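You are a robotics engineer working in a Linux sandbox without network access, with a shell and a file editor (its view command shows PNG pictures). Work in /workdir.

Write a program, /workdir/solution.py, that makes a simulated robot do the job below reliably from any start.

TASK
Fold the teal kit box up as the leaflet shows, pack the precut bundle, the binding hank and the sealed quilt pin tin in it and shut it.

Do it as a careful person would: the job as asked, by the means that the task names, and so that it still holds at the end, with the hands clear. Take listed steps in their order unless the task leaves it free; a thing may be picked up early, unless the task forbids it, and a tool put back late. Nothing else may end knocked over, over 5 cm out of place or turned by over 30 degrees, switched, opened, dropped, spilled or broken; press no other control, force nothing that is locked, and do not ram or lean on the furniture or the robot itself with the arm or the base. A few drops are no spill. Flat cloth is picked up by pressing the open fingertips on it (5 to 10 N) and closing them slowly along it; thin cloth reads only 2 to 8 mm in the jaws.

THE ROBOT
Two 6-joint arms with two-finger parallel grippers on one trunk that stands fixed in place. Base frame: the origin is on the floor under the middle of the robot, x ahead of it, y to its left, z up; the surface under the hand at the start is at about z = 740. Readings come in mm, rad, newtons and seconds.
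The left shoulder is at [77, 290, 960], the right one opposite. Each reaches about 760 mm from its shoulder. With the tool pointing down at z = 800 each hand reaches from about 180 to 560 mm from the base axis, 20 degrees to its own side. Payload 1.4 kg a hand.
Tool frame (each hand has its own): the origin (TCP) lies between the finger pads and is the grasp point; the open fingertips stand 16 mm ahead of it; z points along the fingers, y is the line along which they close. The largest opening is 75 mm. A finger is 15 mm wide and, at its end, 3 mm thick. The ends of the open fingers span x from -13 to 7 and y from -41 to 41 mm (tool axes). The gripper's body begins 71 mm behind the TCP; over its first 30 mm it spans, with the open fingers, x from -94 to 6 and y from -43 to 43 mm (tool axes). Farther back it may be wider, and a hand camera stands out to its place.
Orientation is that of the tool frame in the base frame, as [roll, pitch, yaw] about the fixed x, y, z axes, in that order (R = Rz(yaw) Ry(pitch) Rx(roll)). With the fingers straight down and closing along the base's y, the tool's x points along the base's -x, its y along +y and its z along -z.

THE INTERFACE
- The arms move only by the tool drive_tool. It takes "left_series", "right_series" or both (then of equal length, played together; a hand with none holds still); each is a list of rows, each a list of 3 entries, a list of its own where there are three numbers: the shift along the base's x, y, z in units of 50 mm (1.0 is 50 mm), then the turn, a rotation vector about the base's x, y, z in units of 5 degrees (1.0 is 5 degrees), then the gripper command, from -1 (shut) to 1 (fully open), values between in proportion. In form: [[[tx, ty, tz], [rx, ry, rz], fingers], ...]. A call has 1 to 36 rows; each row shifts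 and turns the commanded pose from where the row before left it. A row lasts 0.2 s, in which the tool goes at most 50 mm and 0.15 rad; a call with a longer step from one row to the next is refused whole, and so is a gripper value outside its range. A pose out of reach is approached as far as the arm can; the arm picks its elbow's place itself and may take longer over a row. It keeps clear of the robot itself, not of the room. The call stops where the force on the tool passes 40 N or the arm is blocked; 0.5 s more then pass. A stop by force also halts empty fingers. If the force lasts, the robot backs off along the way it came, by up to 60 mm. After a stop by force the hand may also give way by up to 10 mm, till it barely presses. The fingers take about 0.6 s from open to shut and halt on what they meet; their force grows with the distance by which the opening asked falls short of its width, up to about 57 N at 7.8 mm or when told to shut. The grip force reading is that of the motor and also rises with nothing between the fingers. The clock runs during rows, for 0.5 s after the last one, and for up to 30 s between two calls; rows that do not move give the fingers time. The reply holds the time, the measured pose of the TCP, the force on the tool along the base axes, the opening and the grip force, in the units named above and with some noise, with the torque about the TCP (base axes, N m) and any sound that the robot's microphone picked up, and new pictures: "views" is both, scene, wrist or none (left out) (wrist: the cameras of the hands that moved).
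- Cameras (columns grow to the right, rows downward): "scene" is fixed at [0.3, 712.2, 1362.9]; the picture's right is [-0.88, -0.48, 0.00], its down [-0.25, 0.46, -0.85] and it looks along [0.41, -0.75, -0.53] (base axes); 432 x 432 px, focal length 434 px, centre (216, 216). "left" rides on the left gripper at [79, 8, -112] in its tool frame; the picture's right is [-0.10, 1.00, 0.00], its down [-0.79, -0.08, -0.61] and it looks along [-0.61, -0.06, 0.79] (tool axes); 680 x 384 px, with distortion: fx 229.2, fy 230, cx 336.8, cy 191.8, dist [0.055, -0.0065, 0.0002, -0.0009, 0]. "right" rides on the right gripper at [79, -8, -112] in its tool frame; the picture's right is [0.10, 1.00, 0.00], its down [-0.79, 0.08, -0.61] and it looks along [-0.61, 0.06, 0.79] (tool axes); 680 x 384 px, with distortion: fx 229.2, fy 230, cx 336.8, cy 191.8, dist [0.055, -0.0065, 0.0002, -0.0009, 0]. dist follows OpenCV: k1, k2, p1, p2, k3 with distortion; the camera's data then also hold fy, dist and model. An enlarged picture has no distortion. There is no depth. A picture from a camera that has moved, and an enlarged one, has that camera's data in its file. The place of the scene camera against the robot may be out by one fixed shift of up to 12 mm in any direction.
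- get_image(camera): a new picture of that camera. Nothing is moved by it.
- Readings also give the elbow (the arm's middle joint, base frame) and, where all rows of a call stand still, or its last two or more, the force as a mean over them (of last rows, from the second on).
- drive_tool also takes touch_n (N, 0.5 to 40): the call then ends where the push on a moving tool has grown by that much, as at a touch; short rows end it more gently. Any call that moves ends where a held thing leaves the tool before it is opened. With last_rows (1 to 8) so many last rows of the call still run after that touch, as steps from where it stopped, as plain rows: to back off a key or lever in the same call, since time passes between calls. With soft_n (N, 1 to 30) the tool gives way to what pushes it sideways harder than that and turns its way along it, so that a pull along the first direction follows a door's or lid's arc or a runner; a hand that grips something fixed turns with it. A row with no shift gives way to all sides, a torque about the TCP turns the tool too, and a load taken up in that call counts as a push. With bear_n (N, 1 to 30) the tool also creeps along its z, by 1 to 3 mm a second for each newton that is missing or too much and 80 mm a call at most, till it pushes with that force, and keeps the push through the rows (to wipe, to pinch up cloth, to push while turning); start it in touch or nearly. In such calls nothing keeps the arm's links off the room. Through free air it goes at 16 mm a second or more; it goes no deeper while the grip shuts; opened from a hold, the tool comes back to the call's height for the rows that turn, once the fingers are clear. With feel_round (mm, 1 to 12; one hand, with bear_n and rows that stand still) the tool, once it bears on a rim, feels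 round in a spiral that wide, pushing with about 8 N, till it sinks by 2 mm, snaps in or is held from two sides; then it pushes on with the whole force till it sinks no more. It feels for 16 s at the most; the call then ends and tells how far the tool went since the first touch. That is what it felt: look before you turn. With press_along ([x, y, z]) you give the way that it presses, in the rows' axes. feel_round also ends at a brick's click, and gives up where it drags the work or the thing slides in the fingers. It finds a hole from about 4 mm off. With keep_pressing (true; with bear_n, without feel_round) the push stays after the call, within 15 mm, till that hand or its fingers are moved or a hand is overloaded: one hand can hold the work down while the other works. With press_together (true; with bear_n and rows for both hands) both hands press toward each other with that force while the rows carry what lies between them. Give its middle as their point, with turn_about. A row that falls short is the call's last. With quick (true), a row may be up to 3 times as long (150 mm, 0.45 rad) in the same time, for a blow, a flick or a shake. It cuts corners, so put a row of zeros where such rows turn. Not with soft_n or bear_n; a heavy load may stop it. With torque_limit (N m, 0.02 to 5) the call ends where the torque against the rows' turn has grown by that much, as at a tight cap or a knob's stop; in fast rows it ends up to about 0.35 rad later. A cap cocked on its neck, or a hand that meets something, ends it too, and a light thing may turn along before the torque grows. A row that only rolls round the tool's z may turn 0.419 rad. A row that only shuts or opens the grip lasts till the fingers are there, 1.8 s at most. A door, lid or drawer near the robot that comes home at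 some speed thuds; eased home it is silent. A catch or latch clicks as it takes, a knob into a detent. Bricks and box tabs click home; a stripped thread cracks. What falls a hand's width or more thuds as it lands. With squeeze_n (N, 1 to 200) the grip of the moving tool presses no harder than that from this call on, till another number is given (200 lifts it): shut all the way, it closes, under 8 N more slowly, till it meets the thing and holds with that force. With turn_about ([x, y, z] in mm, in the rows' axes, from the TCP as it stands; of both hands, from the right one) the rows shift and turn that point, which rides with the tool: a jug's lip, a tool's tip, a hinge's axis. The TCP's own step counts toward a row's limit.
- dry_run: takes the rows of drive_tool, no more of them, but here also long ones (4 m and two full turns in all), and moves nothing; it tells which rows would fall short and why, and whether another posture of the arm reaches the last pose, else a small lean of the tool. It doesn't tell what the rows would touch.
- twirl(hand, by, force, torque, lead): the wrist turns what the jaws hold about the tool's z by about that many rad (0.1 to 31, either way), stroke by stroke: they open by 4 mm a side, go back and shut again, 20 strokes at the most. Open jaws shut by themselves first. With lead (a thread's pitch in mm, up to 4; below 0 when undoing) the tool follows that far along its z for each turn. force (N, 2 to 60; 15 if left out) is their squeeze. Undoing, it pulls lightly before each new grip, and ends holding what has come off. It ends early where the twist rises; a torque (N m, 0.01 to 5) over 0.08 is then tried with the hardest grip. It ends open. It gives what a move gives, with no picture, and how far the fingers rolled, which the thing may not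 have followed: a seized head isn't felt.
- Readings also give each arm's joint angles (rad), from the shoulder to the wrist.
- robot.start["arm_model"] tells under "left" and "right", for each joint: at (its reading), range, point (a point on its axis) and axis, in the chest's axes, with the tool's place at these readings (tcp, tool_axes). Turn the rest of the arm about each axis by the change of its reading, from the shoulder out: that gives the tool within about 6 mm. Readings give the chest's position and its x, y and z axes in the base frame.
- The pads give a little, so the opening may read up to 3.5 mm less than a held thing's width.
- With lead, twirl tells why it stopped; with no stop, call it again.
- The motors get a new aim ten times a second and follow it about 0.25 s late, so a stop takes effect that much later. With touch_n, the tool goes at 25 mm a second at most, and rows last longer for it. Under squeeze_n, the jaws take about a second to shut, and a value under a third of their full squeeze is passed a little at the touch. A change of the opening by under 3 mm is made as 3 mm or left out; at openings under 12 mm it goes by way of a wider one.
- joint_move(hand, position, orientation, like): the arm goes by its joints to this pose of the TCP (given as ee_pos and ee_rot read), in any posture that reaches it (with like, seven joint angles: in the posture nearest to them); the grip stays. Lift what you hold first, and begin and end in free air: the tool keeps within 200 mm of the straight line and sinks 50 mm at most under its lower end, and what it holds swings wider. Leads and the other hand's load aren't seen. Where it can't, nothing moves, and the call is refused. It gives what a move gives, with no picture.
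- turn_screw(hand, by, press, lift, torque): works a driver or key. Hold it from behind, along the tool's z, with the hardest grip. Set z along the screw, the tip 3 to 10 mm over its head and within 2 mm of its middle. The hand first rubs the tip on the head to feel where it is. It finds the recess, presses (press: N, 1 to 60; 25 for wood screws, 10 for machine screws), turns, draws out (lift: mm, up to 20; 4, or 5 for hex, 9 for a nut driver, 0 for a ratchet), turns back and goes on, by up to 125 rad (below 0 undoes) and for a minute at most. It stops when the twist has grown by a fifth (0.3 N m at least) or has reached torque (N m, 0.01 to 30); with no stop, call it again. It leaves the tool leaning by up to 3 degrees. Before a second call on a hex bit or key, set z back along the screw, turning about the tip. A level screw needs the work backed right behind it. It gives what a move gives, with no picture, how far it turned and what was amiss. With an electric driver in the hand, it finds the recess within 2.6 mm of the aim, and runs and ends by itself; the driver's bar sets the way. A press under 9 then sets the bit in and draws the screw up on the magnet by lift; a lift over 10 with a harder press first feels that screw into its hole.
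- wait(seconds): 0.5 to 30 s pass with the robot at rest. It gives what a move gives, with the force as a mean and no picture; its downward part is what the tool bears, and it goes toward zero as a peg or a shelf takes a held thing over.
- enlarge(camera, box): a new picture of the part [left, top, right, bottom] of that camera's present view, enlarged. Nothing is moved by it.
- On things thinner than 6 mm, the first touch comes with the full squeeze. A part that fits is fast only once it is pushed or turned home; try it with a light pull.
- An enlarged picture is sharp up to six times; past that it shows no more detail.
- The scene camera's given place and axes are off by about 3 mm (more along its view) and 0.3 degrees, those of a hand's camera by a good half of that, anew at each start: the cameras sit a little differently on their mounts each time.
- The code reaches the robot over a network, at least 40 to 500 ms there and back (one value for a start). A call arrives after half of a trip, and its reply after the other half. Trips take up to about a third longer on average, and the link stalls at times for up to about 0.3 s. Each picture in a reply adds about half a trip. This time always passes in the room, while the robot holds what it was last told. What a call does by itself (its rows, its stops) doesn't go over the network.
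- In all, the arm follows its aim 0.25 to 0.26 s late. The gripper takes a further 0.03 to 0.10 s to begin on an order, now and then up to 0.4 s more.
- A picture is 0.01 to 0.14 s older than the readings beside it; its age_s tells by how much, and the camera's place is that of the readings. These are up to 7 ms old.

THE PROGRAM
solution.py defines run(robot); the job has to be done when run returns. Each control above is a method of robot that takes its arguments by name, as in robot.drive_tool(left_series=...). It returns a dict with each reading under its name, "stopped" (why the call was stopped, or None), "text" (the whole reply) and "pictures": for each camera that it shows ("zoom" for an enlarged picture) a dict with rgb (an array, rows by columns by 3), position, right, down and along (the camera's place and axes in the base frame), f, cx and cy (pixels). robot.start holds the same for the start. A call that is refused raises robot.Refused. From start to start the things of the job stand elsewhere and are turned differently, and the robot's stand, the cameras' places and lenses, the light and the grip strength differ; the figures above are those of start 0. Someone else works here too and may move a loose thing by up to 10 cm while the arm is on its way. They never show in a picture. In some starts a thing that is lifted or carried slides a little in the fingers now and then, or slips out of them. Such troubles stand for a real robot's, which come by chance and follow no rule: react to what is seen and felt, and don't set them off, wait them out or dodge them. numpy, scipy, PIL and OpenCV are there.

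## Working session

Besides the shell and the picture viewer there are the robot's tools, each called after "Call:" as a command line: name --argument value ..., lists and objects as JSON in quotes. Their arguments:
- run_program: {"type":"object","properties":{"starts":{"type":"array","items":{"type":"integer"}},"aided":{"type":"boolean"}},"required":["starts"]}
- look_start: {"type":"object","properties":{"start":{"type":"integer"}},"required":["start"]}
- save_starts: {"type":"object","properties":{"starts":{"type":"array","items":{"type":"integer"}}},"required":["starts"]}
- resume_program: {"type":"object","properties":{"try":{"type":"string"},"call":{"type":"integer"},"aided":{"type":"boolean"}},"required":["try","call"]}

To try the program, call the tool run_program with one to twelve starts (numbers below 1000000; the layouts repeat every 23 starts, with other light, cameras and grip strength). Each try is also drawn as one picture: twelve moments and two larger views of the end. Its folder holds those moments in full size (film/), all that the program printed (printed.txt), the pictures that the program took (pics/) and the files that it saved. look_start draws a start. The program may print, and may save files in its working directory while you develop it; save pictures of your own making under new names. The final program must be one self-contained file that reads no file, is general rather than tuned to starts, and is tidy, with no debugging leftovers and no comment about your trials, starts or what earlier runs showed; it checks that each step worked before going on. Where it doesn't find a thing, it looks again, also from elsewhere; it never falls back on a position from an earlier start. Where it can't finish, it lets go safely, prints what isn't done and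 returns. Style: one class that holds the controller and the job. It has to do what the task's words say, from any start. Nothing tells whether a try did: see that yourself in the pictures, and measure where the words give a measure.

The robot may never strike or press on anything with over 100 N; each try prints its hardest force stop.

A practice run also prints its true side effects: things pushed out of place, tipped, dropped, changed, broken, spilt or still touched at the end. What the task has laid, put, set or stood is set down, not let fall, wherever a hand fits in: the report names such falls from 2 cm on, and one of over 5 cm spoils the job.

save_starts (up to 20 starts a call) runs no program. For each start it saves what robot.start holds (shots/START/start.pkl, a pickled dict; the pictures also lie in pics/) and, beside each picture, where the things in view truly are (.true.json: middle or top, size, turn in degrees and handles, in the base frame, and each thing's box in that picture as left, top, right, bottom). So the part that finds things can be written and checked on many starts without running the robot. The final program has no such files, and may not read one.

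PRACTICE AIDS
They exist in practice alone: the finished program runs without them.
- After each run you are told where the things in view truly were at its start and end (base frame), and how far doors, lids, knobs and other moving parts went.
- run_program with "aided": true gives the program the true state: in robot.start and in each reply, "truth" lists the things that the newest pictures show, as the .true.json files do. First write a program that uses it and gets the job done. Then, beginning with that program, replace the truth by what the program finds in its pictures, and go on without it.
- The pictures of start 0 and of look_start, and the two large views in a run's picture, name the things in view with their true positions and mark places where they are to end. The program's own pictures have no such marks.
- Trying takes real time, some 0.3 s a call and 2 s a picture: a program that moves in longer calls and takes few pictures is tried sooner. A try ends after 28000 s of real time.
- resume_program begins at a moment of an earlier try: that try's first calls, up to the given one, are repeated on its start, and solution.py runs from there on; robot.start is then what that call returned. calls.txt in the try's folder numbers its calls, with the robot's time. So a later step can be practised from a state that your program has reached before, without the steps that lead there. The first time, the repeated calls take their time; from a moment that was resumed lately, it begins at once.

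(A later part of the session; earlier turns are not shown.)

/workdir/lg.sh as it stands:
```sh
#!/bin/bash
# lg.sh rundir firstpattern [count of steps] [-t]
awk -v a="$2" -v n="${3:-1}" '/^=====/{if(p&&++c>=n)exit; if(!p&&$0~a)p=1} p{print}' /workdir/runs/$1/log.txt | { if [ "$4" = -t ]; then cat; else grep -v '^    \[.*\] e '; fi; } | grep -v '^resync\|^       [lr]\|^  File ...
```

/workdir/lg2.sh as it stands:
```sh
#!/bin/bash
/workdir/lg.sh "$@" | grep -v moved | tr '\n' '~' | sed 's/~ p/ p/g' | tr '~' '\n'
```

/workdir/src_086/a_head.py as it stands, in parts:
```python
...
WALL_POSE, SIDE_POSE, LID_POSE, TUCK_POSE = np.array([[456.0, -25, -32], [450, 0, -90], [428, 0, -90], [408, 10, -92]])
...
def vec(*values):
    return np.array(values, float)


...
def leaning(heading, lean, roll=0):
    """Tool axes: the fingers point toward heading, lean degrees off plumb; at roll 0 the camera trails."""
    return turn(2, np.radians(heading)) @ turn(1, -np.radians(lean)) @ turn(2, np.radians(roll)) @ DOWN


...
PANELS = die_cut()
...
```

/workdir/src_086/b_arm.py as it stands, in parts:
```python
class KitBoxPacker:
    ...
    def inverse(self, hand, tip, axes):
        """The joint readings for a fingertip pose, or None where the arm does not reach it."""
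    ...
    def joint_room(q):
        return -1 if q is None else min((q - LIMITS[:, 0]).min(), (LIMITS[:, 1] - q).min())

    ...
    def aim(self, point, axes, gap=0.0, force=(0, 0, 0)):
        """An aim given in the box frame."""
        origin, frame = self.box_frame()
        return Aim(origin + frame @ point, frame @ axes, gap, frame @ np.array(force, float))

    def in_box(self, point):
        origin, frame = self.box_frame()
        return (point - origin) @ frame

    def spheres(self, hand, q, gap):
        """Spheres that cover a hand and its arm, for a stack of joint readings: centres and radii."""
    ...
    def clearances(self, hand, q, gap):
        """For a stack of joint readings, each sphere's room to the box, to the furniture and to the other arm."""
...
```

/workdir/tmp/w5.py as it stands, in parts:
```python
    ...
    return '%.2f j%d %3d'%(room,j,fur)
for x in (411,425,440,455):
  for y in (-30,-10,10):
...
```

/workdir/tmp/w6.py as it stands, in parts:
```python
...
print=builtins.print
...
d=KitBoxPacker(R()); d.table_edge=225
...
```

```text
truly, at the end (base frame, mm): teal kit box middle [457.0, -9.0, 741.0], turned -89.0 degrees; precut bundle middle [463.0, -41.0, 752.0], turned 90.0 degrees; teal kit box inside top [461.0, -9.0, 743.0], turned -89.0 degrees; binding hank middle [560.0, 300.0, 748.0], turned -90.0 degrees; sealed quilt pin tin middle [411.0, -363.0, 748.0], turned -71.0 degrees; teal kit box left lid wing middle [538.0, 101.0, 855.0], turned to 1.3 degrees (shut 90.0, open 0.0); teal kit box lid middle [540.0, -7.0, 854.0], turned to -9.0 degrees (shut 90.0, open 0.0); teal kit box tuck flap middle [564.0, -7.0, 933.0], turned to -0.0 degrees (shut 90.0, open 0.0); teal kit box left inner wall middle [455.0,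 98.0, 802.0], turned to 69.4 degrees (shut 90.0, open 0.0); teal kit box left wall top middle [454.0, 125.0, 791.0], turned to 42.6 degrees (shut 90.0, open 0.0); teal kit box left back ear middle [492.0, 87.0, 772.0], turned to 89.2 degrees (shut 90.0, open 0.0); teal kit box left front ear middle [418.0, 86.0, 772.0], turned to 89.5 degrees (shut 90.0, open 0.0); teal kit box right lid wing middle [542.0, -115.0, 855.0], turned to 0.3 degrees (shut 90.0, open 0.0); teal kit box back wall middle [520.0, -7.0, 770.0], turned to 82.4 degrees (shut 90.0, open 0.0); teal kit box left outer wall middle [455.0, 108.0, 764.0], turned to 51.7 degrees (shut 90.0, open 0.0); teal kit box front wall middle [394.0, -10.0, 770.0], turned to 82.9 degrees (shut 90.0, open 0.0)
truly, parts that move: teal kit box right inner wall turns from 90 (shut) to 0 (open) degrees: 0 at the start, 0 to 111.3 on the way, 64.8 at the end; teal kit box right back ear turns from 90 (shut) to 0 (open) degrees: 0 at the start, -39.2 to 172 on the way, 89 at the end; teal kit box right wall top turns from 90 (shut) to 0 (open) degrees: 0 at the start, 0 to 90 on the way, 47.2 at the end; teal kit box right lid wing turns from 90 (shut) to 0 (open) degrees: 0 at the start, -5.7 to 0.3 on the way, 0.3 at the end; teal kit box right outer wall turns from 90 (shut) to 0 (open) degrees: -0 at the start, -0.2 to 90.5 on the way, 40.4 at the end; teal kit box tuck flap turns from 90 (shut) to 0 (open) degrees: -0 at the start, -9.8 to -0 on the way, -0 at the end; teal kit box lid turns from 90 (shut) to 0 (open) degrees: -0 at the start, -25.3 to 11.4 on the way, -9 at the end; teal kit box right front ear turns from 90 (shut) to 0 (open) degrees: -0 at the start, -38.8 to 161.9 on the way, 86.3 at the end
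While trying to put the binding hank aside: the binding hank is no longer where it was.
While trying to pack the precut bundle: the box is not to be made out in the pictures.
While trying to pack the precut bundle: the box is not to be made out in the pictures.
While trying to pack the precut bundle: the box is not to be made out in the pictures.
While trying to pack the precut bundle: the box is not to be made out in the pictures.
ppb@550

start 7: the program ran to its end; ended at 902 s after 277 calls; force stops 0; side effects: none; picture: runs/086_start7/film.png
truly, at the start (base frame, mm): teal kit box middle [374.0, -50.0, 741.0], turned -73.0 degrees; precut bundle middle [403.0, -444.0, 749.0], turned 0.0 degrees; teal kit box inside top [378.0, -49.0, 743.0], turned -73.0 degrees; binding hank middle [399.0, 366.0, 748.0], turned -159.0 degrees; sealed quilt pin tin middle [470.0, -321.0, 748.0], turned 67.0 degrees; teal kit box right front ear middle [326.0, -191.0, 741.0], turned to -0.0 degrees (shut 90.0, open 0.0); teal kit box right inner wall middle [429.0, -234.0, 741.0], turned to 0.0 degrees (shut 90.0, open 0.0); teal kit box right wall top middle [420.0, -203.0, 741.0], turned to 0.0 degrees (shut 90.0, open 0.0); teal kit box right outer wall middle [411.0, -172.0, 741.0], turned to -0.0 degrees (shut 90.0, open 0.0); teal kit box left front ear middle [257.0, 41.0, 741.0], turned to -0.0 degrees (shut 90.0, open 0.0); teal kit box left outer wall middle [338.0, 72.0, 741.0], turned to -0.0 degrees (shut 90.0, open 0.0); teal kit box left wall top middle [328.0, 103.0, 741.0], turned to 0.0 degrees (shut 90.0, open 0.0); teal kit box left inner wall middle [319.0, 134.0, 741.0], turned to 0.0 degrees (shut 90.0, open 0.0); teal kit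 box front wall middle [290.0, -75.0, 741.0], turned to 0.0 degrees (shut 90.0, open 0.0); teal kit box right back ear middle [492.0, -141.0, 741.0], turned to 0.0 degrees (shut 90.0, open 0.0); teal kit box left back ear middle [423.0, 91.0, 741.0], turned to 0.0 degrees (shut 90.0, open 0.0)
truly, at the end (base frame, mm): teal kit box middle [407.0, -100.0, 742.0], turned -89.0 degrees; precut bundle middle [403.0, -444.0, 749.0], turned 0.0 degrees; teal kit box inside top [411.0, -100.0, 743.0], turned -89.0 degrees; binding hank middle [399.0, 366.0, 748.0], turned -159.0 degrees; sealed quilt pin tin middle [456.0, -346.0, 748.0], turned 91.0 degrees; teal kit box tuck flap middle [573.0, -97.0, 899.0], turned to 0.2 degrees (shut 90.0, open 0.0); teal kit box lid middle [540.0, -98.0, 823.0], turned to 36.1 degrees (shut 90.0, open 0.0); teal kit box left lid wing middle [531.0, 9.0, 828.0], turned to 22.9 degrees (shut 90.0, open 0.0); teal kit box right lid wing middle [542.0, -206.0, 824.0], turned to 0.0 degrees (shut 90.0, open 0.0); teal kit box back wall middle [492.0, -99.0, 756.0], turned to 30.1 degrees (shut 90.0, open 0.0); teal kit box left front ear middle [319.0, 19.0, 749.0], turned to 0.2 degrees (shut 90.0, open 0.0); teal kit box left outer wall middle [405.0, 27.0, 742.0], turned to 0.0 degrees (shut 90.0, open 0.0); teal kit box front wall middle [321.0, -102.0, 749.0], turned to 15.3 degrees (shut 90.0, open 0.0); teal kit box left wall top middle [404.0, 59.0, 742.0], turned to 0.1 degrees (shut 90.0, open 0.0); teal kit box left back ear middle [488.0, 22.0, 756.0], turned to 1.1 degrees (shut 90.0, open 0.0); teal kit box right back ear middle [493.0, -220.0, 755.0], turned to -0.0 degrees (shut 90.0, open 0.0)
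truly, parts that move: teal kit box right front ear turns from 90 (shut) to 0 (open) degrees: -0 at the start, -0 to 8.9 on the way, 1 at the end; teal kit box right inner wall turns from 90 (shut) to 0 (open) degrees: 0 at the start, 0 to 1.5 on the way, 0.8 at the end; teal kit box right wall top turns from 90 (shut) to 0 (open) degrees: 0 at the start, 0 to 1.6 on the way, 0.6 at the end; teal kit box right outer wall turns from 90 (shut) to 0 (open) degrees: -0 at the start, -0.2 to 2.8 on the way, 0 at the end; teal kit box left front ear turns from 90 (shut) to 0 (open) degrees: -0 at the start, -2 to 0.2 on the way, 0.2 at the end; teal kit box left outer wall turns from 90 (shut) to 0 (open) degrees: -0 at the start, -1.6 to 2.2 on the way, 0 at the end; teal kit box left wall top turns from 90 (shut) to 0 (open) degrees: 0 at the start, 0 to 0.2 on the way, 0.1 at the end; teal kit box left inner wall turns from 90 (shut) to 0 (open) degrees: 0 at the start, 0 to 0.1 on the way, -0 at the end
While trying to fold the back wall up: the box is not to be made out in the pictures.
While trying to fold the front wall up: the box is not to be made out in the pictures.
While trying to fold the front wall up: the box is not to be made out in the pictures.
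While trying to fold the front wall up: the box is not to be made out in the pictures.
While trying to fold the front wall up: the box is not to be made out in the pictures.
fbwu@147

start 8: the program ran to its end; ended at 955 s after 305 calls; force stops 0; side effects: none; picture: runs/086_start8/film.png
truly, at the start (base frame, mm): teal kit box middle [428.0, -149.0, 741.0], turned -54.0 degrees; precut bundle middle [400.0, -429.0, 749.0], turned 41.0 degrees; teal kit box inside top [432.0, -146.0, 743.0], turned -54.0 degrees; binding hank middle [415.0, 269.0, 748.0], turned -146.0 degrees; sealed quilt pin tin middle [599.0, -393.0, 748.0], turned -46.0 degrees; teal kit box right front ear middle [429.0, -297.0, 741.0], turned to -0.0 degrees (shut 90.0, open 0.0); teal kit box left inner wall middle [317.0, 7.0, 741.0], turned to 0.0 degrees (shut 90.0, open 0.0); teal kit box left wall top middle [335.0, -19.0, 741.0], turned to 0.0 degrees (shut 90.0, open 0.0); teal kit box left outer wall middle [354.0, -45.0, 741.0], turned to -0.0 degrees (shut 90.0, open 0.0); teal kit box left front ear middle [287.0, -101.0, 741.0], turned to -0.0 degrees (shut 90.0, open 0.0); teal kit box front wall middle [357.0, -200.0, 741.0], turned to 0.0 degrees (shut 90.0, open 0.0); teal kit box left back ear middle [428.0, 0.0, 741.0], turned to 0.0 degrees (shut 90.0, open 0.0); teal kit box right wall top middle [522.0, -278.0, 741.0], turned to 0.0 degrees (shut 90.0, open 0.0); teal kit box right outer wall middle [503.0, -252.0, 741.0], turned to -0.0 degrees (shut 90.0, open 0.0); teal kit box right inner wall middle [540.0, -304.0, 741.0], turned to 0.0 degrees (shut 90.0, open 0.0); folded t-shirt middle [430.0, -645.0, 771.0], turned -89.0 degrees
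truly, at the end (base frame, mm): teal kit box middle [409.0, -88.0, 741.0], turned -83.0 degrees; precut bundle middle [400.0, -429.0, 749.0], turned 41.0 degrees; teal kit box inside top [413.0, -87.0, 743.0], turned -83.0 degrees; binding hank middle [409.0, 355.0, 748.0], turned -82.0 degrees; sealed quilt pin tin middle [599.0, -393.0, 748.0], turned -46.0 degrees; teal kit box tuck flap middle [582.0, -65.0, 894.0], turned to 0.2 degrees (shut 90.0, open 0.0); teal kit box lid middle [544.0, -70.0, 820.0], turned to 34.3 degrees (shut 90.0, open 0.0); teal kit box right lid wing middle [559.0, -178.0, 821.0], turned to 0.0 degrees (shut 90.0, open 0.0); teal kit box left front ear middle [309.0, 21.0, 749.0], turned to 0.1 degrees (shut 90.0, open 0.0); teal kit box left lid wing middle [520.0, 32.0, 827.0], turned to 35.6 degrees (shut 90.0, open 0.0); teal kit box left outer wall middle [393.0, 39.0, 742.0], turned to 0.1 degrees (shut 90.0, open 0.0); teal kit box back wall middle [493.0, -77.0, 755.0], turned to 28.4 degrees (shut 90.0, open 0.0); teal kit box left wall top middle [389.0, 71.0, 742.0], turned to 0.0 degrees (shut 90.0, open 0.0); teal kit box left inner wall middle [384.0, 102.0, 742.0], turned to 0.0 degrees (shut 90.0, open 0.0); teal kit box front wall middle [323.0, -99.0, 749.0], turned to 15.4 degrees (shut 90.0, open 0.0); teal kit box left back ear middle [476.0, 43.0, 755.0], turned to 1.2 degrees (shut 90.0, open 0.0)
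truly, parts that move: teal kit box right front ear turns from 90 (shut) to 0 (open) degrees: -0 at the start, -0 to 8.8 on the way, 1 at the end; teal kit box left inner wall turns from 90 (shut) to 0 (open) degrees: 0 at the start, 0 to 0.1 on the way, 0 at the end; teal kit box left wall top turns from 90 (shut) to 0 (open) degrees: 0 at the start, 0 to 0.2 on the way, 0 at the end; teal kit box left outer wall turns from 90 (shut) to 0 (open) degrees: -0 at the start, -1.6 to 1.9 on the way, 0.1 at the end; teal kit box left front ear turns from 90 (shut) to 0 (open) degrees: -0 at the start, -0 to 0.2 on the way, 0.1 at the end; teal kit box front wall turns from 90 (shut) to 0 (open) degrees: 0 at the start, -2.2 to 45.3 on the way, 15.4 at the end; teal kit box left back ear turns from 90 (shut) to 0 (open) degrees: 0 at the start, 0 to 5.1 on the way, 1.2 at the end; teal kit box right wall top turns from 90 (shut) to 0 (open) degrees: 0 at the start, 0 to 1.5 on the way, 0.7 at the end
While trying to fold the back wall up: the box is not to be made out in the pictures.
While trying to fold the front wall up: the box is not to be made out in the pictures.
While trying to fold the front wall up: the box is not to be made out in the pictures.
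While trying to fold the front wall up: the box is not to be made out in the pictures.
While trying to fold the front wall up: the box is not to be made out in the pictures.
fbwu@177

start 10: the program ran to its end; ended at 1367 s after 770 calls; force stops 1, the hardest at 40 N; side effects: none; picture: runs/086_start10/film.png
truly, at the start (base frame, mm): teal kit box middle [395.0, -17.0, 741.0], turned -10.0 degrees; precut bundle middle [414.0, -349.0, 749.0], turned -56.0 degrees; teal kit box inside top [396.0, -13.0, 743.0], turned -10.0 degrees; binding hank middle [334.0, 365.0, 748.0], turned 35.0 degrees; sealed quilt pin tin middle [596.0, -189.0, 748.0], turned 88.0 degrees; teal kit box left back ear middle [292.0, 90.0, 741.0], turned to 0.0 degrees (shut 90.0, open 0.0); teal kit box left lid wing middle [320.0, 175.0, 741.0], turned to 0.0 degrees (shut 90.0, open 0.0); teal kit box back wall middle [411.0, 70.0, 741.0], turned to -0.0 degrees (shut 90.0, open 0.0); teal kit box left outer wall middle [270.0, 6.0, 741.0], turned to -0.0 degrees (shut 90.0, open 0.0); teal kit box lid middle [426.0, 155.0, 741.0], turned to -0.0 degrees (shut 90.0, open 0.0); teal kit box left wall top middle [238.0, 12.0, 741.0], turned to -0.0 degrees (shut 90.0, open 0.0); teal kit box left inner wall middle [207.0, 18.0, 741.0], turned to -0.0 degrees (shut 90.0, open 0.0); folded t-shirt middle [380.0, -545.0, 771.0], turned -89.0 degrees; teal kit box tuck flap middle [441.0, 236.0, 741.0], turned to -0.0 degrees (shut 90.0, open 0.0); folded t-shirt middle [383.0, -541.0, 750.0], turned -91.0 degrees; teal kit box left front ear middle [261.0, -80.0, 741.0], turned to -0.0 degrees (shut 90.0, open 0.0)
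truly, at the end (base frame, mm): teal kit box left wall top middle [403.0, 111.0, 800.0], turned to 88.4 degrees (shut 90.0, open 0.0); teal kit box left outer wall middle [402.0, 114.0, 771.0], turned to 89.5 degrees (shut 90.0, open 0.0); teal kit box left inner wall middle [403.0, 107.0, 771.0], turned to 90.8 degrees (shut 90.0, open 0.0); teal kit box left lid wing middle [404.0, 101.0, 776.0], turned to 94.1 degrees (shut 90.0, open 0.0); teal kit box right wall top middle [417.0, -79.0, 800.0], turned to 80.5 degrees (shut 90.0, open 0.0); teal kit box right outer wall middle [417.0, -82.0, 771.0], turned to 89.6 degrees (shut 90.0, open 0.0); folded t-shirt middle [380.0, -545.0, 771.0], turned -89.0 degrees; teal kit box right inner wall middle [417.0, -75.0, 772.0], turned to 98.7 degrees (shut 90.0, open 0.0); folded t-shirt middle [383.0, -541.0, 750.0], turned -91.0 degrees; teal kit box lid middle [411.0, 16.0, 797.0], turned to 91.5 degrees (shut 90.0, open 0.0); teal kit box front wall middle [351.0, 11.0, 770.0], turned to 89.3 degrees (shut 90.0, open 0.0); teal kit box tuck flap middle [354.0, 12.0, 769.0], turned to 88.0 degrees (shut 90.0, open 0.0); teal kit box back wall middle [468.0, 20.0, 771.0], turned to 90.8 degrees (shut 90.0, open 0.0)
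truly, parts that move: teal kit box left back ear turns from 90 (shut) to 0 (open) degrees: 0 at the start, -77.3 to 171.7 on the way, 89.5 at the end; teal kit box left lid wing turns from 90 (shut) to 0 (open) degrees: 0 at the start, -1.4 to 172 on the way, 94.1 at the end; teal kit box back wall turns from 90 (shut) to 0 (open) degrees: -0 at the start, -1.7 to 160.9 on the way, 90.8 at the end; teal kit box left outer wall turns from 90 (shut) to 0 (open) degrees: -0 at the start, -1.6 to 90.5 on the way, 89.5 at the end; teal kit box lid turns from 90 (shut) to 0 (open) degrees: -0 at the start, -49.4 to 91.5 on the way, 91.5 at the end; teal kit box left wall top turns from 90 (shut) to 0 (open) degrees: -0 at the start, -1.6 to 99.6 on the way, 88.4 at the end; teal kit box left inner wall turns from 90 (shut) to 0 (open) degrees: -0 at the start, -1.3 to 109.8 on the way, 90.8 at the end; teal kit box tuck flap turns from 90 (shut) to 0 (open) degrees: -0 at the start, -10.2 to 120.4 on the way, 88 at the end
While trying to fold the back wall up: a move was cut short (out of reach).
The box is folded, packed and shut.
sl@699

start 12: the program ran to its end; ended at 1453 s after 832 calls; force stops 0; side effects: none; picture: runs/086_start12/film.png
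truly, at the start (base frame, mm): teal kit box middle [442.0, -181.0, 741.0], turned -71.0 degrees; precut bundle middle [381.0, -439.0, 749.0], turned 145.0 degrees; teal kit box inside top [446.0, -180.0, 743.0], turned -71.0 degrees; binding hank middle [444.0, 306.0, 748.0], turned -136.0 degrees; sealed quilt pin tin middle [665.0, -326.0, 748.0], turned -13.0 degrees; teal kit box left inner wall middle [378.0, -1.0, 741.0], turned to 0.0 degrees (shut 90.0, open 0.0); teal kit box left wall top middle [389.0, -31.0, 741.0], turned to 0.0 degrees (shut 90.0, open 0.0); teal kit box left front ear middle [320.0, -96.0, 741.0], turned to -0.0 degrees (shut 90.0, open 0.0); teal kit box left outer wall middle [400.0, -61.0, 741.0], turned to -0.0 degrees (shut 90.0, open 0.0); teal kit box front wall middle [359.0, -211.0, 741.0], turned to 0.0 degrees (shut 90.0, open 0.0); teal kit box right front ear middle [401.0, -324.0, 741.0], turned to -0.0 degrees (shut 90.0, open 0.0); teal kit box left back ear middle [483.0, -38.0, 741.0], turned to 0.0 degrees (shut 90.0, open 0.0); teal kit box right outer wall middle [484.0, -302.0, 741.0], turned to -0.0 degrees (shut 90.0, open 0.0); teal kit box right wall top middle [495.0, -332.0, 741.0], turned to 0.0 degrees (shut 90.0, open 0.0); teal kit box left lid wing middle [572.0, -21.0, 741.0], turned to 0.0 degrees (shut 90.0, open 0.0); teal kit box right inner wall middle [506.0, -362.0, 741.0], turned to 0.0 degrees (shut 90.0, open 0.0)
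truly, at the end (base frame, mm): teal kit box left wall top middle [408.0, 111.0, 800.0], turned to 89.5 degrees (shut 90.0, open 0.0); teal kit box left outer wall middle [408.0, 114.0, 771.0], turned to 89.5 degrees (shut 90.0, open 0.0); teal kit box left inner wall middle [408.0, 107.0, 771.0], turned to 89.8 degrees (shut 90.0, open 0.0); teal kit box left lid wing middle [408.0, 102.0, 776.0], turned to 93.3 degrees (shut 90.0, open 0.0); teal kit box right wall top middle [413.0, -79.0, 800.0], turned to 88.0 degrees (shut 90.0, open 0.0); teal kit box right outer wall middle [413.0, -83.0, 771.0], turned to 89.5 degrees (shut 90.0, open 0.0); teal kit box right inner wall middle [413.0, -76.0, 771.0], turned to 91.3 degrees (shut 90.0, open 0.0); teal kit box lid middle [411.0, 16.0, 797.0], turned to 91.2 degrees (shut 90.0, open 0.0); teal kit box front wall middle [351.0, 14.0, 770.0], turned to 89.3 degrees (shut 90.0, open 0.0); teal kit box tuck flap middle [354.0, 14.0, 769.0], turned to 88.3 degrees (shut 90.0, open 0.0); teal kit box back wall middle [469.0, 17.0, 771.0], turned to 91.1 degrees (shut 90.0, open 0.0); folded t-shirt middle [430.0, -645.0, 771.0], turned -89.0 degrees; folded t-shirt middle [433.0, -640.0, 750.0], turned -91.0 degrees
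truly, parts that move: teal kit box left inner wall turns from 90 (shut) to 0 (open) degrees: 0 at the start, 0 to 105.8 on the way, 89.8 at the end; teal kit box left wall top turns from 90 (shut) to 0 (open) degrees: 0 at the start, 0 to 99.5 on the way, 89.5 at the end; teal kit box left front ear turns from 90 (shut) to 0 (open) degrees: -0 at the start, -35.6 to 161.1 on the way, 89.5 at the end; teal kit box left outer wall turns from 90 (shut) to 0 (open) degrees: -0 at the start, -1.6 to 90.4 on the way, 89.5 at the end; teal kit box front wall turns from 90 (shut) to 0 (open) degrees: 0 at the start, -3.2 to 149.2 on the way, 89.3 at the end; teal kit box right front ear turns from 90 (shut) to 0 (open) degrees: -0 at the start, -35.6 to 162.3 on the way, 89.5 at the end; teal kit box left back ear turns from 90 (shut) to 0 (open) degrees: 0 at the start, -75.5 to 172 on the way, 89.5 at the end; teal kit box right outer wall turns from 90 (shut) to 0 (open) degrees: -0 at the start, -0 to 90.5 on the way, 89.5 at the end
While trying to pack the precut bundle: the precut bundle is no longer where it was.
The box is folded, packed and shut.
sl@811

start 16: the program ran to its end; ended at 1219 s after 709 calls; force stops 0; side effects: none; picture: runs/086_start16/film.png
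truly, at the start (base frame, mm): teal kit box middle [426.0, -43.0, 741.0], turned -122.0 degrees; precut bundle middle [462.0, -337.0, 749.0], turned -164.0 degrees; teal kit box inside top [429.0, -45.0, 743.0], turned -122.0 degrees; binding hank middle [414.0, 366.0, 748.0], turned 138.0 degrees; sealed quilt pin tin middle [647.0, -335.0, 748.0], turned -80.0 degrees; teal kit box right inner wall middle [325.0, -206.0, 741.0], turned to 0.0 degrees (shut 90.0, open 0.0); teal kit box left front ear middle [416.0, 106.0, 741.0], turned to -0.0 degrees (shut 90.0, open 0.0); teal kit box right back ear middle [436.0, -191.0, 741.0], turned to 0.0 degrees (shut 90.0, open 0.0); teal kit box right wall top middle [342.0, -179.0, 741.0], turned to 0.0 degrees (shut 90.0, open 0.0); teal kit box front wall middle [351.0, 3.0, 741.0], turned to 0.0 degrees (shut 90.0, open 0.0); teal kit box right outer wall middle [359.0, -151.0, 741.0], turned to -0.0 degrees (shut 90.0, open 0.0); teal kit box right lid wing middle [518.0, -228.0, 741.0], turned to 0.0 degrees (shut 90.0, open 0.0); teal kit box left outer wall middle [493.0, 65.0, 741.0], turned to -0.0 degrees (shut 90.0, open 0.0); teal kit box left wall top middle [510.0, 93.0, 741.0], turned to 0.0 degrees (shut 90.0, open 0.0); teal kit box right front ear middle [288.0, -100.0, 741.0], turned to -0.0 degrees (shut 90.0, open 0.0); teal kit box left inner wall middle [527.0, 120.0, 741.0], turned to 0.0 degrees (shut 90.0, open 0.0)
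truly, at the end (base frame, mm): teal kit box middle [414.0, 21.0, 741.0], turned -85.0 degrees; teal kit box left wall top middle [405.0, 116.0, 800.0], turned to 88.9 degrees (shut 90.0, open 0.0); teal kit box left outer wall middle [405.0, 119.0, 771.0], turned to 89.5 degrees (shut 90.0, open 0.0); teal kit box left lid wing middle [406.0, 107.0, 776.0], turned to 92.9 degrees (shut 90.0, open 0.0); teal kit box right wall top middle [423.0, -74.0, 800.0], turned to 87.7 degrees (shut 90.0, open 0.0); teal kit box right outer wall middle [423.0, -77.0, 771.0], turned to 89.5 degrees (shut 90.0, open 0.0); teal kit box right inner wall middle [423.0, -70.0, 771.0], turned to 91.6 degrees (shut 90.0, open 0.0); teal kit box lid middle [415.0, 21.0, 797.0], turned to 91.5 degrees (shut 90.0, open 0.0); teal kit box front wall middle [355.0, 15.0, 770.0], turned to 89.2 degrees (shut 90.0, open 0.0); teal kit box tuck flap middle [358.0, 16.0, 769.0], turned to 88.0 degrees (shut 90.0, open 0.0); folded t-shirt middle [430.0, -595.0, 771.0], turned -89.0 degrees; teal kit box back wall middle [472.0, 27.0, 771.0], turned to 90.8 degrees (shut 90.0, open 0.0); folded t-shirt middle [433.0, -591.0, 750.0], turned -91.0 degrees
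truly, parts that move: teal kit box right inner wall turns from 90 (shut) to 0 (open) degrees: 0 at the start, 0 to 109.1 on the way, 91.6 at the end; teal kit box left front ear turns from 90 (shut) to 0 (open) degrees: -0 at the start, -30.7 to 162.5 on the way, 89.5 at the end; teal kit box right back ear turns from 90 (shut) to 0 (open) degrees: 0 at the start, -73.4 to 172 on the way, 89.5 at the end; teal kit box right wall top turns from 90 (shut) to 0 (open) degrees: 0 at the start, 0 to 99.2 on the way, 87.7 at the end; teal kit box front wall turns from 90 (shut) to 0 (open) degrees: 0 at the start, -4.2 to 148.2 on the way, 89.2 at the end; teal kit box right outer wall turns from 90 (shut) to 0 (open) degrees: -0 at the start, -0 to 90.5 on the way, 89.5 at the end; teal kit box right lid wing turns from 90 (shut) to 0 (open) degrees: 0 at the start, -2.2 to 172 on the way, 92.4 at the end; teal kit box left outer wall turns from 90 (shut) to 0 (open) degrees: -0 at the start, -1.2 to 90.5 on the way, 89.5 at the end
The box is folded, packed and shut.
sl@638

start 21: the program ran to its end; ended at 993 s after 304 calls; force stops 0; side effects: none; picture: runs/086_start21/film.png
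truly, at the start (base frame, mm): teal kit box middle [434.0, -104.0, 741.0], turned -74.0 degrees; precut bundle middle [433.0, -404.0, 749.0], turned -16.0 degrees; teal kit box inside top [438.0, -103.0, 743.0], turned -74.0 degrees; binding hank middle [558.0, 278.0, 748.0], turned 111.0 degrees; sealed quilt pin tin middle [650.0, -379.0, 748.0], turned 25.0 degrees; teal kit box left front ear middle [317.0, -12.0, 741.0], turned to -0.0 degrees (shut 90.0, open 0.0); teal kit box left wall top middle [390.0, 50.0, 741.0], turned to 0.0 degrees (shut 90.0, open 0.0); teal kit box left inner wall middle [381.0, 80.0, 741.0], turned to 0.0 degrees (shut 90.0, open 0.0); teal kit box left outer wall middle [399.0, 18.0, 741.0], turned to -0.0 degrees (shut 90.0, open 0.0); teal kit box front wall middle [350.0, -128.0, 741.0], turned to 0.0 degrees (shut 90.0, open 0.0); teal kit box right front ear middle [384.0, -244.0, 741.0], turned to -0.0 degrees (shut 90.0, open 0.0); teal kit box left back ear middle [484.0, 36.0, 741.0], turned to 0.0 degrees (shut 90.0, open 0.0); teal kit box right outer wall middle [470.0, -227.0, 741.0], turned to -0.0 degrees (shut 90.0, open 0.0); teal kit box right wall top middle [479.0, -258.0, 741.0], turned to 0.0 degrees (shut 90.0, open 0.0); teal kit box right inner wall middle [487.0, -288.0, 741.0], turned to 0.0 degrees (shut 90.0, open 0.0); teal kit box back wall middle [519.0, -80.0, 741.0], turned to -0.0 degrees (shut 90.0, open 0.0)
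truly, at the end (base frame, mm): teal kit box middle [412.0, -105.0, 741.0], turned -87.0 degrees; precut bundle middle [433.0, -404.0, 749.0], turned -16.0 degrees; teal kit box inside top [416.0, -105.0, 743.0], turned -87.0 degrees; binding hank middle [554.0, 300.0, 748.0], turned 90.0 degrees; sealed quilt pin tin middle [650.0, -379.0, 748.0], turned 25.0 degrees; teal kit box lid middle [547.0, -99.0, 821.0], turned to 35.7 degrees (shut 90.0, open 0.0); teal kit box tuck flap middle [583.0, -98.0, 895.0], turned to -0.1 degrees (shut 90.0, open 0.0); teal kit box left lid wing middle [535.0, 7.0, 826.0], turned to 24.2 degrees (shut 90.0, open 0.0); teal kit box back wall middle [496.0, -102.0, 755.0], turned to 28.5 degrees (shut 90.0, open 0.0); teal kit box right lid wing middle [552.0, -208.0, 822.0], turned to 0.0 degrees (shut 90.0, open 0.0); teal kit box left outer wall middle [406.0, 22.0, 742.0], turned to 0.0 degrees (shut 90.0, open 0.0); teal kit box left wall top middle [405.0, 54.0, 742.0], turned to 0.3 degrees (shut 90.0, open 0.0); teal kit box left front ear middle [321.0, 12.0, 749.0], turned to 0.1 degrees (shut 90.0, open 0.0); teal kit box left back ear middle [489.0, 19.0, 755.0], turned to 1.3 degrees (shut 90.0, open 0.0); teal kit box left inner wall middle [403.0, 86.0, 742.0], turned to 0.1 degrees (shut 90.0, open 0.0); teal kit box front wall middle [325.0, -109.0, 749.0], turned to 15.4 degrees (shut 90.0, open 0.0)
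truly, parts that move: teal kit box left front ear turns from 90 (shut) to 0 (open) degrees: -0 at the start, -0 to 0.2 on the way, 0.1 at the end; teal kit box left wall top turns from 90 (shut) to 0 (open) degrees: 0 at the start, 0 to 0.3 on the way, 0.3 at the end; teal kit box left inner wall turns from 90 (shut) to 0 (open) degrees: 0 at the start, 0 to 0.1 on the way, 0.1 at the end; teal kit box left outer wall turns from 90 (shut) to 0 (open) degrees: -0 at the start, -1.5 to 2 on the way, 0 at the end; teal kit box front wall turns from 90 (shut) to 0 (open) degrees: 0 at the start, -2.5 to 45.8 on the way, 15.4 at the end; teal kit box right front ear turns from 90 (shut) to 0 (open) degrees: -0 at the start, -0 to 8.9 on the way, 0.9 at the end; teal kit box left back ear turns from 90 (shut) to 0 (open) degrees: 0 at the start, 0 to 4.8 on the way, 1.3 at the end; teal kit box right outer wall turns from 90 (shut) to 0 (open) degrees: -0 at the start, -0 to 3.2 on the way, 0 at the end
While trying to fold the back wall up: the box is not to be made out in the pictures.
While trying to fold the front wall up: the box is not to be made out in the pictures.
While trying to fold the front wall up: the box is not to be made out in the pictures.
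While trying to fold the front wall up: the box is not to be made out in the pictures.
While trying to fold the front wall up: the box is not to be made out in the pictures.
fbwu@176
```

```bash
cd /workdir; for s in 7 21 16; do echo "## $s"; ./lg2.sh 086_start$s 'fold the back wall' 1 -t | cut -c1-170 | head -16; done
```

```text
## 7
===== fold the back wall up @147 t=287 p47
 seen 163/186 [1.9 1.9 0.3] []
look p48 [461.6 -25.6 -32.6] [4.6 -0.6 0.4] 
 [-81 115 28] e [-0.3 -1.1 -0.8] F0.3+0.0 [0 0 0] [-81 -26 4]
 [-79 108 37] e [-2 -1 -1.6] F0.6+0.0 [0 1 0] [-81 -26 4]
 [-77 99 44] e [-2.1 0.2 -2.5] F1.5+0.1 [1 2 1] [-80 -26 4]
 [-75 89 50] e [2.4 0.2 2.6] F2.5+0.3 [3 2 2] [-79 -26 4]
 [-73 79 53] e [0.6 2.7 2.8] F3.0+0.2 [1 2 1] [-79 -26 4]
 [-72 69 54] e [-3 -8.8 1.9] F3.4+0.5 [1 1 -1] [-79 -26 4]
 [-70 58 53] e [-7.5 -9.8 -4.5] F3.9+-0.9 [1 1 -2] [-78 -26 4]
 [-67 49 52] e [-6.8 -2.7 -8.1] F4.3+-2.4 [3 1 1] [-77 -27 4]
 [-64 39 50] e [-2.5 1.4 -5.4] F4.7+-3.2 [5 -1 5] [-74 -28 4]
 [-61 30 45] e [-1.9 1.8 -1 ] F5.2+-3.4 [6 -2 8] [-72 -28 4]
 [-59 23 39] e [5.7 2.6 5.3] F5.6+-3.3 [7 -3 9] [-71 -29 4]
 [-56 16 31] e [15.6 9.9 10 ] F6.0+-2.1 [7 -2 8] [-71 -30 3]
 [-56 16 31] e [14.4 9.2 8.8] F6.0+1.0 [5 -3 9] [-71 -30 4]
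## 21
===== fold the back wall up @176 t=355 p55
 seen 148/153 [2 2 0.3] []
look p56 [459.7 -32.8 -33.1] [-3.3 -1.8 -0.1] rfe=-5/1
 [-80 113 30] e [-1.7 -0.5 -3 ] F0.3+0.0 [0 0 0] [-80 -27 3]
 [-78 106 39] e [-3.6 -1.5 -2.5] F0.6+0.3 [1 1 1] [-80 -27 3]
 [-76 97 45] e [-2.1 0.1 -2.8] F1.5+0.5 [3 2 2] [-79 -27 3]
 [-75 87 50] e [0.8 -2 3 ] F2.4+0.7 [4 3 3] [-79 -27 3]
 [-73 77 53] e [-3.2 -6.2 0.5] F3.0+0.3 [3 3 2] [-78 -28 3]
 [-71 67 54] e [-5.9 -6.1 -2.4] F3.5+-0.6 [5 3 3] [-78 -28 3]
 [-69 57 53] e [-3.8 -3.2 -3.8] F4.0+-1.5 [7 3 4] [-76 -28 3]
 [-67 48 52] e [-4.1 -1 -4.7] F4.4+-2.1 [8 3 6] [-75 -28 3]
 [-64 38 49] e [0.5 0.9 -1.1] F4.8+-2.5 [10 2 9] [-74 -29 3]
 [-61 30 45] e [-0.5 2.7 1.5] F5.2+-2.4 [9 1 10] [-72 -30 3]
 [-59 22 38] e [6.4 4.7 4.6] F5.6+-1.9 [11 1 10] [-71 -30 3]
 [-56 16 31] e [15.1 9.3 8.3] F6.0+-0.5 [11 1 10] [-72 -30 3]
 [-56 16 31] e [15.3 8.4 7.6] F6.0+2.3 [8 -1 10] [-72 -30 3]
## 16
===== fold the back wall up @141 t=271 p46
 seen 178/186 [2 1.7 0.3] []
look p47 [460.9 -23.5 -32.6] [-0.1 -6.5 0.4] 
 [-81 115 28] e [-1.8 -0.4 -1.9] F0.3+0.0 [0 0 0] [-82 -27 5]
 [-79 107 37] e [-2.7 -1.2 -1.9] F0.6+0.2 [1 1 0] [-82 -27 5]
 [-77 99 44] e [-1.6 0.2 -2.1] F1.5+0.3 [2 2 1] [-81 -27 5]
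 [-75 89 50] e [0.2 1.3 1 ] F2.5+0.6 [3 2 2] [-81 -27 5]
 [-73 79 53] e [1.3 3.4 0.6] F3.0+0.7 [3 2 1] [-80 -28 5]
 [-72 68 54] e [0.2 -2.1 0.9] F3.5+1.1 [3 2 0] [-80 -28 5]
 [-70 58 53] e [-2.8 -4.9 0.7] F4.0+0.8 [2 2 -0] [-80 -28 5]
 [-67 48 52] e [4.2 -1.6 3.1] F4.4+0.0 [3 2 -1] [-80 -28 4]
 [-64 39 50] e [3.4 -0.1 0.3] F4.8+-0.1 [-0 2 -2] [-80 -28 4]
 [-61 30 45] e [-0.2 -3.2 -0.7] F5.2+-0.1 [-2 2 -3] [-80 -28 4]
 [-59 23 39] e [-4.9 -0.9 -0.2] F5.6+-0.7 [-3 3 -3] [-79 -28 4]
 [-56 16 31] e [-7.2 2.2 3.5] F6.0+-0.8 [-1 3 -3] [-79 -28 4]
 [-56 16 31] e [-7.4 1.2 1.7] F6.0+0.3 [6 3 -3] [-79 -28 4]
```

```bash
cd /workdir && ./lg2.sh 086_start7 'fold the back wall' 1 -t | cut -c1-200 | tail -n +17 | head -14; ls runs/086_start7 | grep -E 'p04[6-9]|p05[0-2]' | grep png; for s in 1 2 3 4 5 6 7 8 10 12 16 21; do echo "$s: $(./lg2.sh 086_start$s 'fold the back wall' 1 | grep -m1 '^look' | cut -c1-70) | $(./lg2.sh 086_start$s 'fold the back wall' 1 | grep -m1 '^over' | cut -c1-130)"; done
```

```text
 [-56 16 31] e [15.1 8.1 7.9] F6.0+3.9 [2 -5 10] [-71 -30 4]
 [-56 16 31] e [5.9 -1 10.6] F6.0+6.0 [-1 -7 10] [-71 -30 4]
 [-55 11 23] e [9.1 11.2 -5.9] F9.5+0.0 [0 0 0] [-71 -30 4]
 [-55 8 13] e [-9.8 9.7 -9.9] F10.1+-0.5 [-7 -7 2] [-71 -30 4]
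 [-55 8 13] e [-8.8 7 -9.3] F10.1+-2.5 [-4 -12 3] [-71 -30 4]
 [-55 8 13] e [-5 -0.5 -5.2] F10.1+-4.5 [-3 -14 3] [-71 -30 3]
 [-55 8 13] e [-3.1 -4 -3.3] F10.1+-5.7 [-3 -13 3] [-71 -30 4]
over l p=[-58 4 10] err=[-0.4 9.2 -6.7] F=[0 -0.6 -4.4] w=0.0 p49 [408 -102 -89] back=20 lid=71 lw=49 lo=0 ro=0?
 seen 42/289 46/268 [2.7 2.4 0.4 2.4 3.7 8 2.8 6.3] ['back', 'left back ear', 'right back ear']
 seen 77/545 66/477 [1.7 1.6 0.4 1.6 2.3 8 1.9 12 ] ['back', 'left back ear', 'right back ear']
 seen 119/785 108/712 [1.6 1.4 0.3 2.1 3 8 2 11.7] ['back', 'left back ear', 'right back ear']
 seen 148/1003 178/1007 [2.3 1.9 0.3 2.3 3 8 2.4 7.4] ['back', 'left back ear', 'right back ear']
While trying to fold the back wall up: the box is not to be made out in the pictures.
 at look:937 < look:1799 < finish_back_wall:1171
p046_left.png
p047_right.png
p048_left.png
p049_zoom.png
p050_left.png
p051_left.png
p052_left.png
1: look p62 [458.8 -31.4 -31.5] [-3.2 -8.4 -0.5] rw=10/0 | over l p=[-69 14 16] err=[-28.1 9 -0.8] F=[-0 -2.1 -16.2] w=0.0 p63 [459 -43 -43] back=161 lid=-25 lbe=-76 rbe=-76
2: look p73 [443 -24.2 -33.9] [1 -2.2 0.1]  | 
3: look p60 [460.5 -30.8 -31.9] [0.5 1.2 1.1]  | over l p=[-66 13 17] err=[-24.4 7.5 1.1] F=[0 -2.1 -16.8] w=0.0 p61 [457 -52 -44] back=161 lid=-24 lbe=-77 rbe=-77
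4: look p56 [460.9 -31.1 -31.8] [-1.1 -1.1 0.2]  | over l p=[-63 12 15] err=[-22.1 6.8 -0.7] F=[-0 -2 -16] w=0.0 p57 [459 -49 -44] back=160 lid=-24 lbe=-75 rbe=-75
5: look p70 [462.6 -39.7 -32.5] [0.6 -2.7 -0.5]  | over l p=[-65 14 17] err=[-24.1 9.2 0.2] F=[0 -2.2 -17.3] w=0.0 p71 [458 -58 -44] back=161 lid=-26 lbe=-77 rbe=-77
6: look p73 [458.8 -25.3 -32.3] [-3.2 1.7 -0.3]  | over l p=[-80 4 17] err=[-38.4 -1.3 4.9] F=[0 -2.2 -17 ] w=0.0 p74 [459 -48 -45] back=160 lid=-25 lbe=-71 lw=2
7: look p48 [461.6 -25.6 -32.6] [4.6 -0.6 0.4]  | over l p=[-58 4 10] err=[-0.4 9.2 -6.7] F=[0 -0.6 -4.4] w=0.0 p49 [408 -102 -89] back=20 lid=71 lw=49 lo=0 ro=0?
8: look p54 [456.8 -25.6 -32.2] [9.8 -7.6 -0.2]  | over l p=[-56 9 10] err=[-1.2 6.6 -4.1] F=[0 -0.3 -2.2] w=0.0 p55 [408 -92 -81] back=34 lid=40 lw=68
10: look p59 [460.5 -26.3 -33.5] [5.5 4.7 0.5]  | 
12: look p54 [456.1 -30.3 -33.2] [-4.9 3.7 0.8]  | over l p=[-67 12 15] err=[-26.2 6.8 -0.8] F=[-0 -2.1 -16.6] w=0.0 p55 [458 -52 -45] back=160 lid=-23 lbe=-76 lo=0 rbe=-76
16: look p47 [460.9 -23.5 -32.6] [-0.1 -6.5 0.4]  | over l p=[-66 9 15] err=[-24.7 3.9 1.1] F=[0 -2.1 -16.1] w=0.0 p48 [458 -37 -44] back=160 lid=-23 lbe=-73 rbe=-73
21: look p56 [459.7 -32.8 -33.1] [-3.3 -1.8 -0.1] rfe=-5/1 | over l p=[-59 9 7] err=[-1 13.7 -9.7] F=[-0 -0.6 -4.7] w=0.0 p57 [412 -107 -87] back=16 lid=72 lw=51 lo=0 ro=0
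```

```bash
cd /workdir && for s in 2 10; do echo "## $s"; awk '/===== fold the back wall/{f=1} f' runs/086_start$s/log.txt | grep -v moved | cut -c1-330 | head -9; done; grep -n "out of reach" runs/086_start*/log.txt | grep -v While | cut -c1-250 | awk -F: '{print $1}' | uniq -c
```

```text
## 2
===== fold the back wall up @231 t=518 p71
  >> ["right hand out of reach, approached as far as the arm can: row 4 (row 4: the arm would meet the robot's body; short by 9.0 mm and 0.035 rad)"]
While trying to fold the back wall up: a move was cut short (out of reach).
  at play:346 < move:377 < hold:1017 < finish_back_wall:1159
resync right [ 62.2 -20.1 -98.   47.7  84.1  67.5]
       right [  3.2 -20.1 -12.   14.7  26.1  21.5]
  seen 368/392 [1.3 1.3 0.2 1.2 1.1 1.4 1.5 2.5 1.3 1.2 1.7 6.5 6.3 1.1 1.1 1.8 1.2 5.8 5.9] []
look p73 [443.  -24.2 -33.9] [ 1.  -2.2  0.1] 
===== fold the back wall up @244 t=563 p73
## 10
===== fold the back wall up @186 t=347 p57
  >> ["right hand out of reach, approached as far as the arm can: row 6 (row 6: the arm would meet the robot's body; short by 3.0 mm and 0.017 rad)"]
While trying to fold the back wall up: a move was cut short (out of reach).
  at play:346 < move:377 < hold:1017 < finish_back_wall:1159
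  >> ["right hand out of reach, approached as far as the arm can: row 1 (row 1: the arm would meet the robot's body; short by 3.0 mm and 0.0 rad)"]
resync right [ 203.2  -65.5 -172.2   74.3  185.   172.7]
       right [  1.2  -9.5 -10.2  25.3  38.   29.7]
  seen 315/341 [1.3 1.4 0.2 1.1 1.3 1.9 2.  1.7 1.5 2.5 1.4 6.2 6.3 1.6 1.4 1.6 1.5 6.2 6.4] []
look p59 [460.5 -26.3 -33.5] [5.5 4.7 0.5] 
      2 runs/086_start10/log.txt
      6 runs/086_start2/log.txt
      1 runs/086_start3/log.txt
      2 runs/086_start4/log.txt
```

```bash
cd /workdir && python3 - <<'E'
s=open('tmp/w5.py').read()
s=s[:s.index('for x in (411')]+'''
d.fold=dict.fromkeys(PANELS,0.); d.box=WALL_POSE.copy()
np.set_printoptions(precision=2,suppress=True,linewidth=200)
for bx in (443,456,468):
  for x,head,lean,roll in ((-80,92,54,89),(-58,92,54,89),(-58,100,54,89),(-58,110,54,89),(-58,92,54,-89),(-58,110,54,-89)):
    d.box[0]=bx; a=d.aim(vec(x,-27,3),leaning(head,lean,roll)); q=d.inverse('right',a.tip,a.axes)
    if q is None: print(bx,x,head,lean,roll,'--'); continue
    c=d.clearances('right',q[None],0)[0,1]; cs,rs=d.spheres('right',q[None],0); c[rs<20]=99; k=c.argmin()
    print(bx,x,head,lean,roll,q,'%.2f'%d.joint_room(q),c[k].round(),cs[0,k].round(),rs[k],'cam',d.in_box(cs[0,12]).round(), 'motor',cs[0,-1].round())
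'''
open('tmp/w6.py','w').write(s)
E
python3 tmp/w6.py
```

```text
443 -80 92 54 89 [ 0.79  0.78  2.59 -1.16  1.36 -1.71] 0.35 -21.0 [ 207. -153.  895.] 38.0 cam [   3. -129.   77.] motor [278. -82. 905.]
443 -58 92 54 89 [ 0.71  0.78  2.57 -1.12  1.3  -1.76] 0.30 -5.0 [ 223. -161.  896.] 38.0 cam [  25. -129.   77.] motor [299. -95. 905.]
443 -58 100 54 89 [ 0.63  0.76  2.55 -1.03  1.13 -1.9 ] 0.15 -4.0 [332. -93. 776.] 22.0 cam [  38. -116.   77.] motor [ 319. -111.  902.]
443 -58 110 54 89 --
443 -58 92 54 -89 [ 0.44  0.79  2.39 -0.88  1.09  1.16] 0.66 -4.0 [ 349. -101.  776.] 22.0 cam [-133. -134.   77.] motor [ 385. -147.  902.]
443 -58 110 54 -89 [ 0.37  0.81  2.16 -0.48  0.83  0.82] 0.79 -4.0 [ 376. -107.  776.] 22.0 cam [ -97. -152.   77.] motor [ 443. -150.  892.]
456 -80 92 54 89 [ 0.75  0.78  2.55 -1.11  1.33 -1.73] 0.33 -9.0 [ 219. -151.  896.] 38.0 cam [   3. -129.   77.] motor [292. -83. 905.]
456 -58 92 54 89 [ 0.68  0.78  2.53 -1.07  1.27 -1.78] 0.28 -4.0 [335. -86. 776.] 22.0 cam [  25. -129.   77.] motor [313. -96. 904.]
456 -58 100 54 89 [ 0.6   0.77  2.5  -0.98  1.11 -1.92] 0.14 -4.0 [345. -93. 776.] 22.0 cam [  38. -116.   77.] motor [ 333. -112.  902.]
456 -58 110 54 89 --
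456 -58 92 54 -89 [ 0.42  0.8   2.34 -0.83  1.08  1.15] 0.70 -4.0 [ 362. -101.  776.] 22.0 cam [-133. -134.   77.] motor [ 399. -148.  901.]
456 -58 110 54 -89 [ 0.36  0.83  2.1  -0.43  0.82  0.81] 0.79 -4.0 [ 389. -107.  776.] 22.0 cam [ -97. -152.   77.] motor [ 456. -151.  891.]
468 -80 92 54 89 [ 0.72  0.78  2.52 -1.07  1.31 -1.75] 0.31 -4.0 [328. -74. 776.] 22.0 cam [   3. -129.   77.] motor [305. -83. 905.]
468 -58 92 54 89 [ 0.65  0.78  2.49 -1.03  1.25 -1.79] 0.26 -4.0 [347. -86. 776.] 22.0 cam [  25. -129.   77.] motor [326. -97. 904.]
468 -58 100 54 89 [ 0.58  0.77  2.46 -0.94  1.09 -1.94] 0.12 -4.0 [357. -93. 776.] 22.0 cam [  38. -116.   77.] motor [ 346. -112.  902.]
468 -58 110 54 89 --
468 -58 92 54 -89 [ 0.41  0.81  2.29 -0.79  1.07  1.14] 0.75 -4.0 [ 374. -101.  776.] 22.0 cam [-133. -134.   77.] motor [ 411. -148.  901.]
468 -58 110 54 -89 [ 0.35  0.85  2.04 -0.39  0.81  0.8 ] 0.78 -4.0 [ 401. -107.  776.] 22.0 cam [ -97. -152.   77.] motor [ 469. -151.  891.]
```

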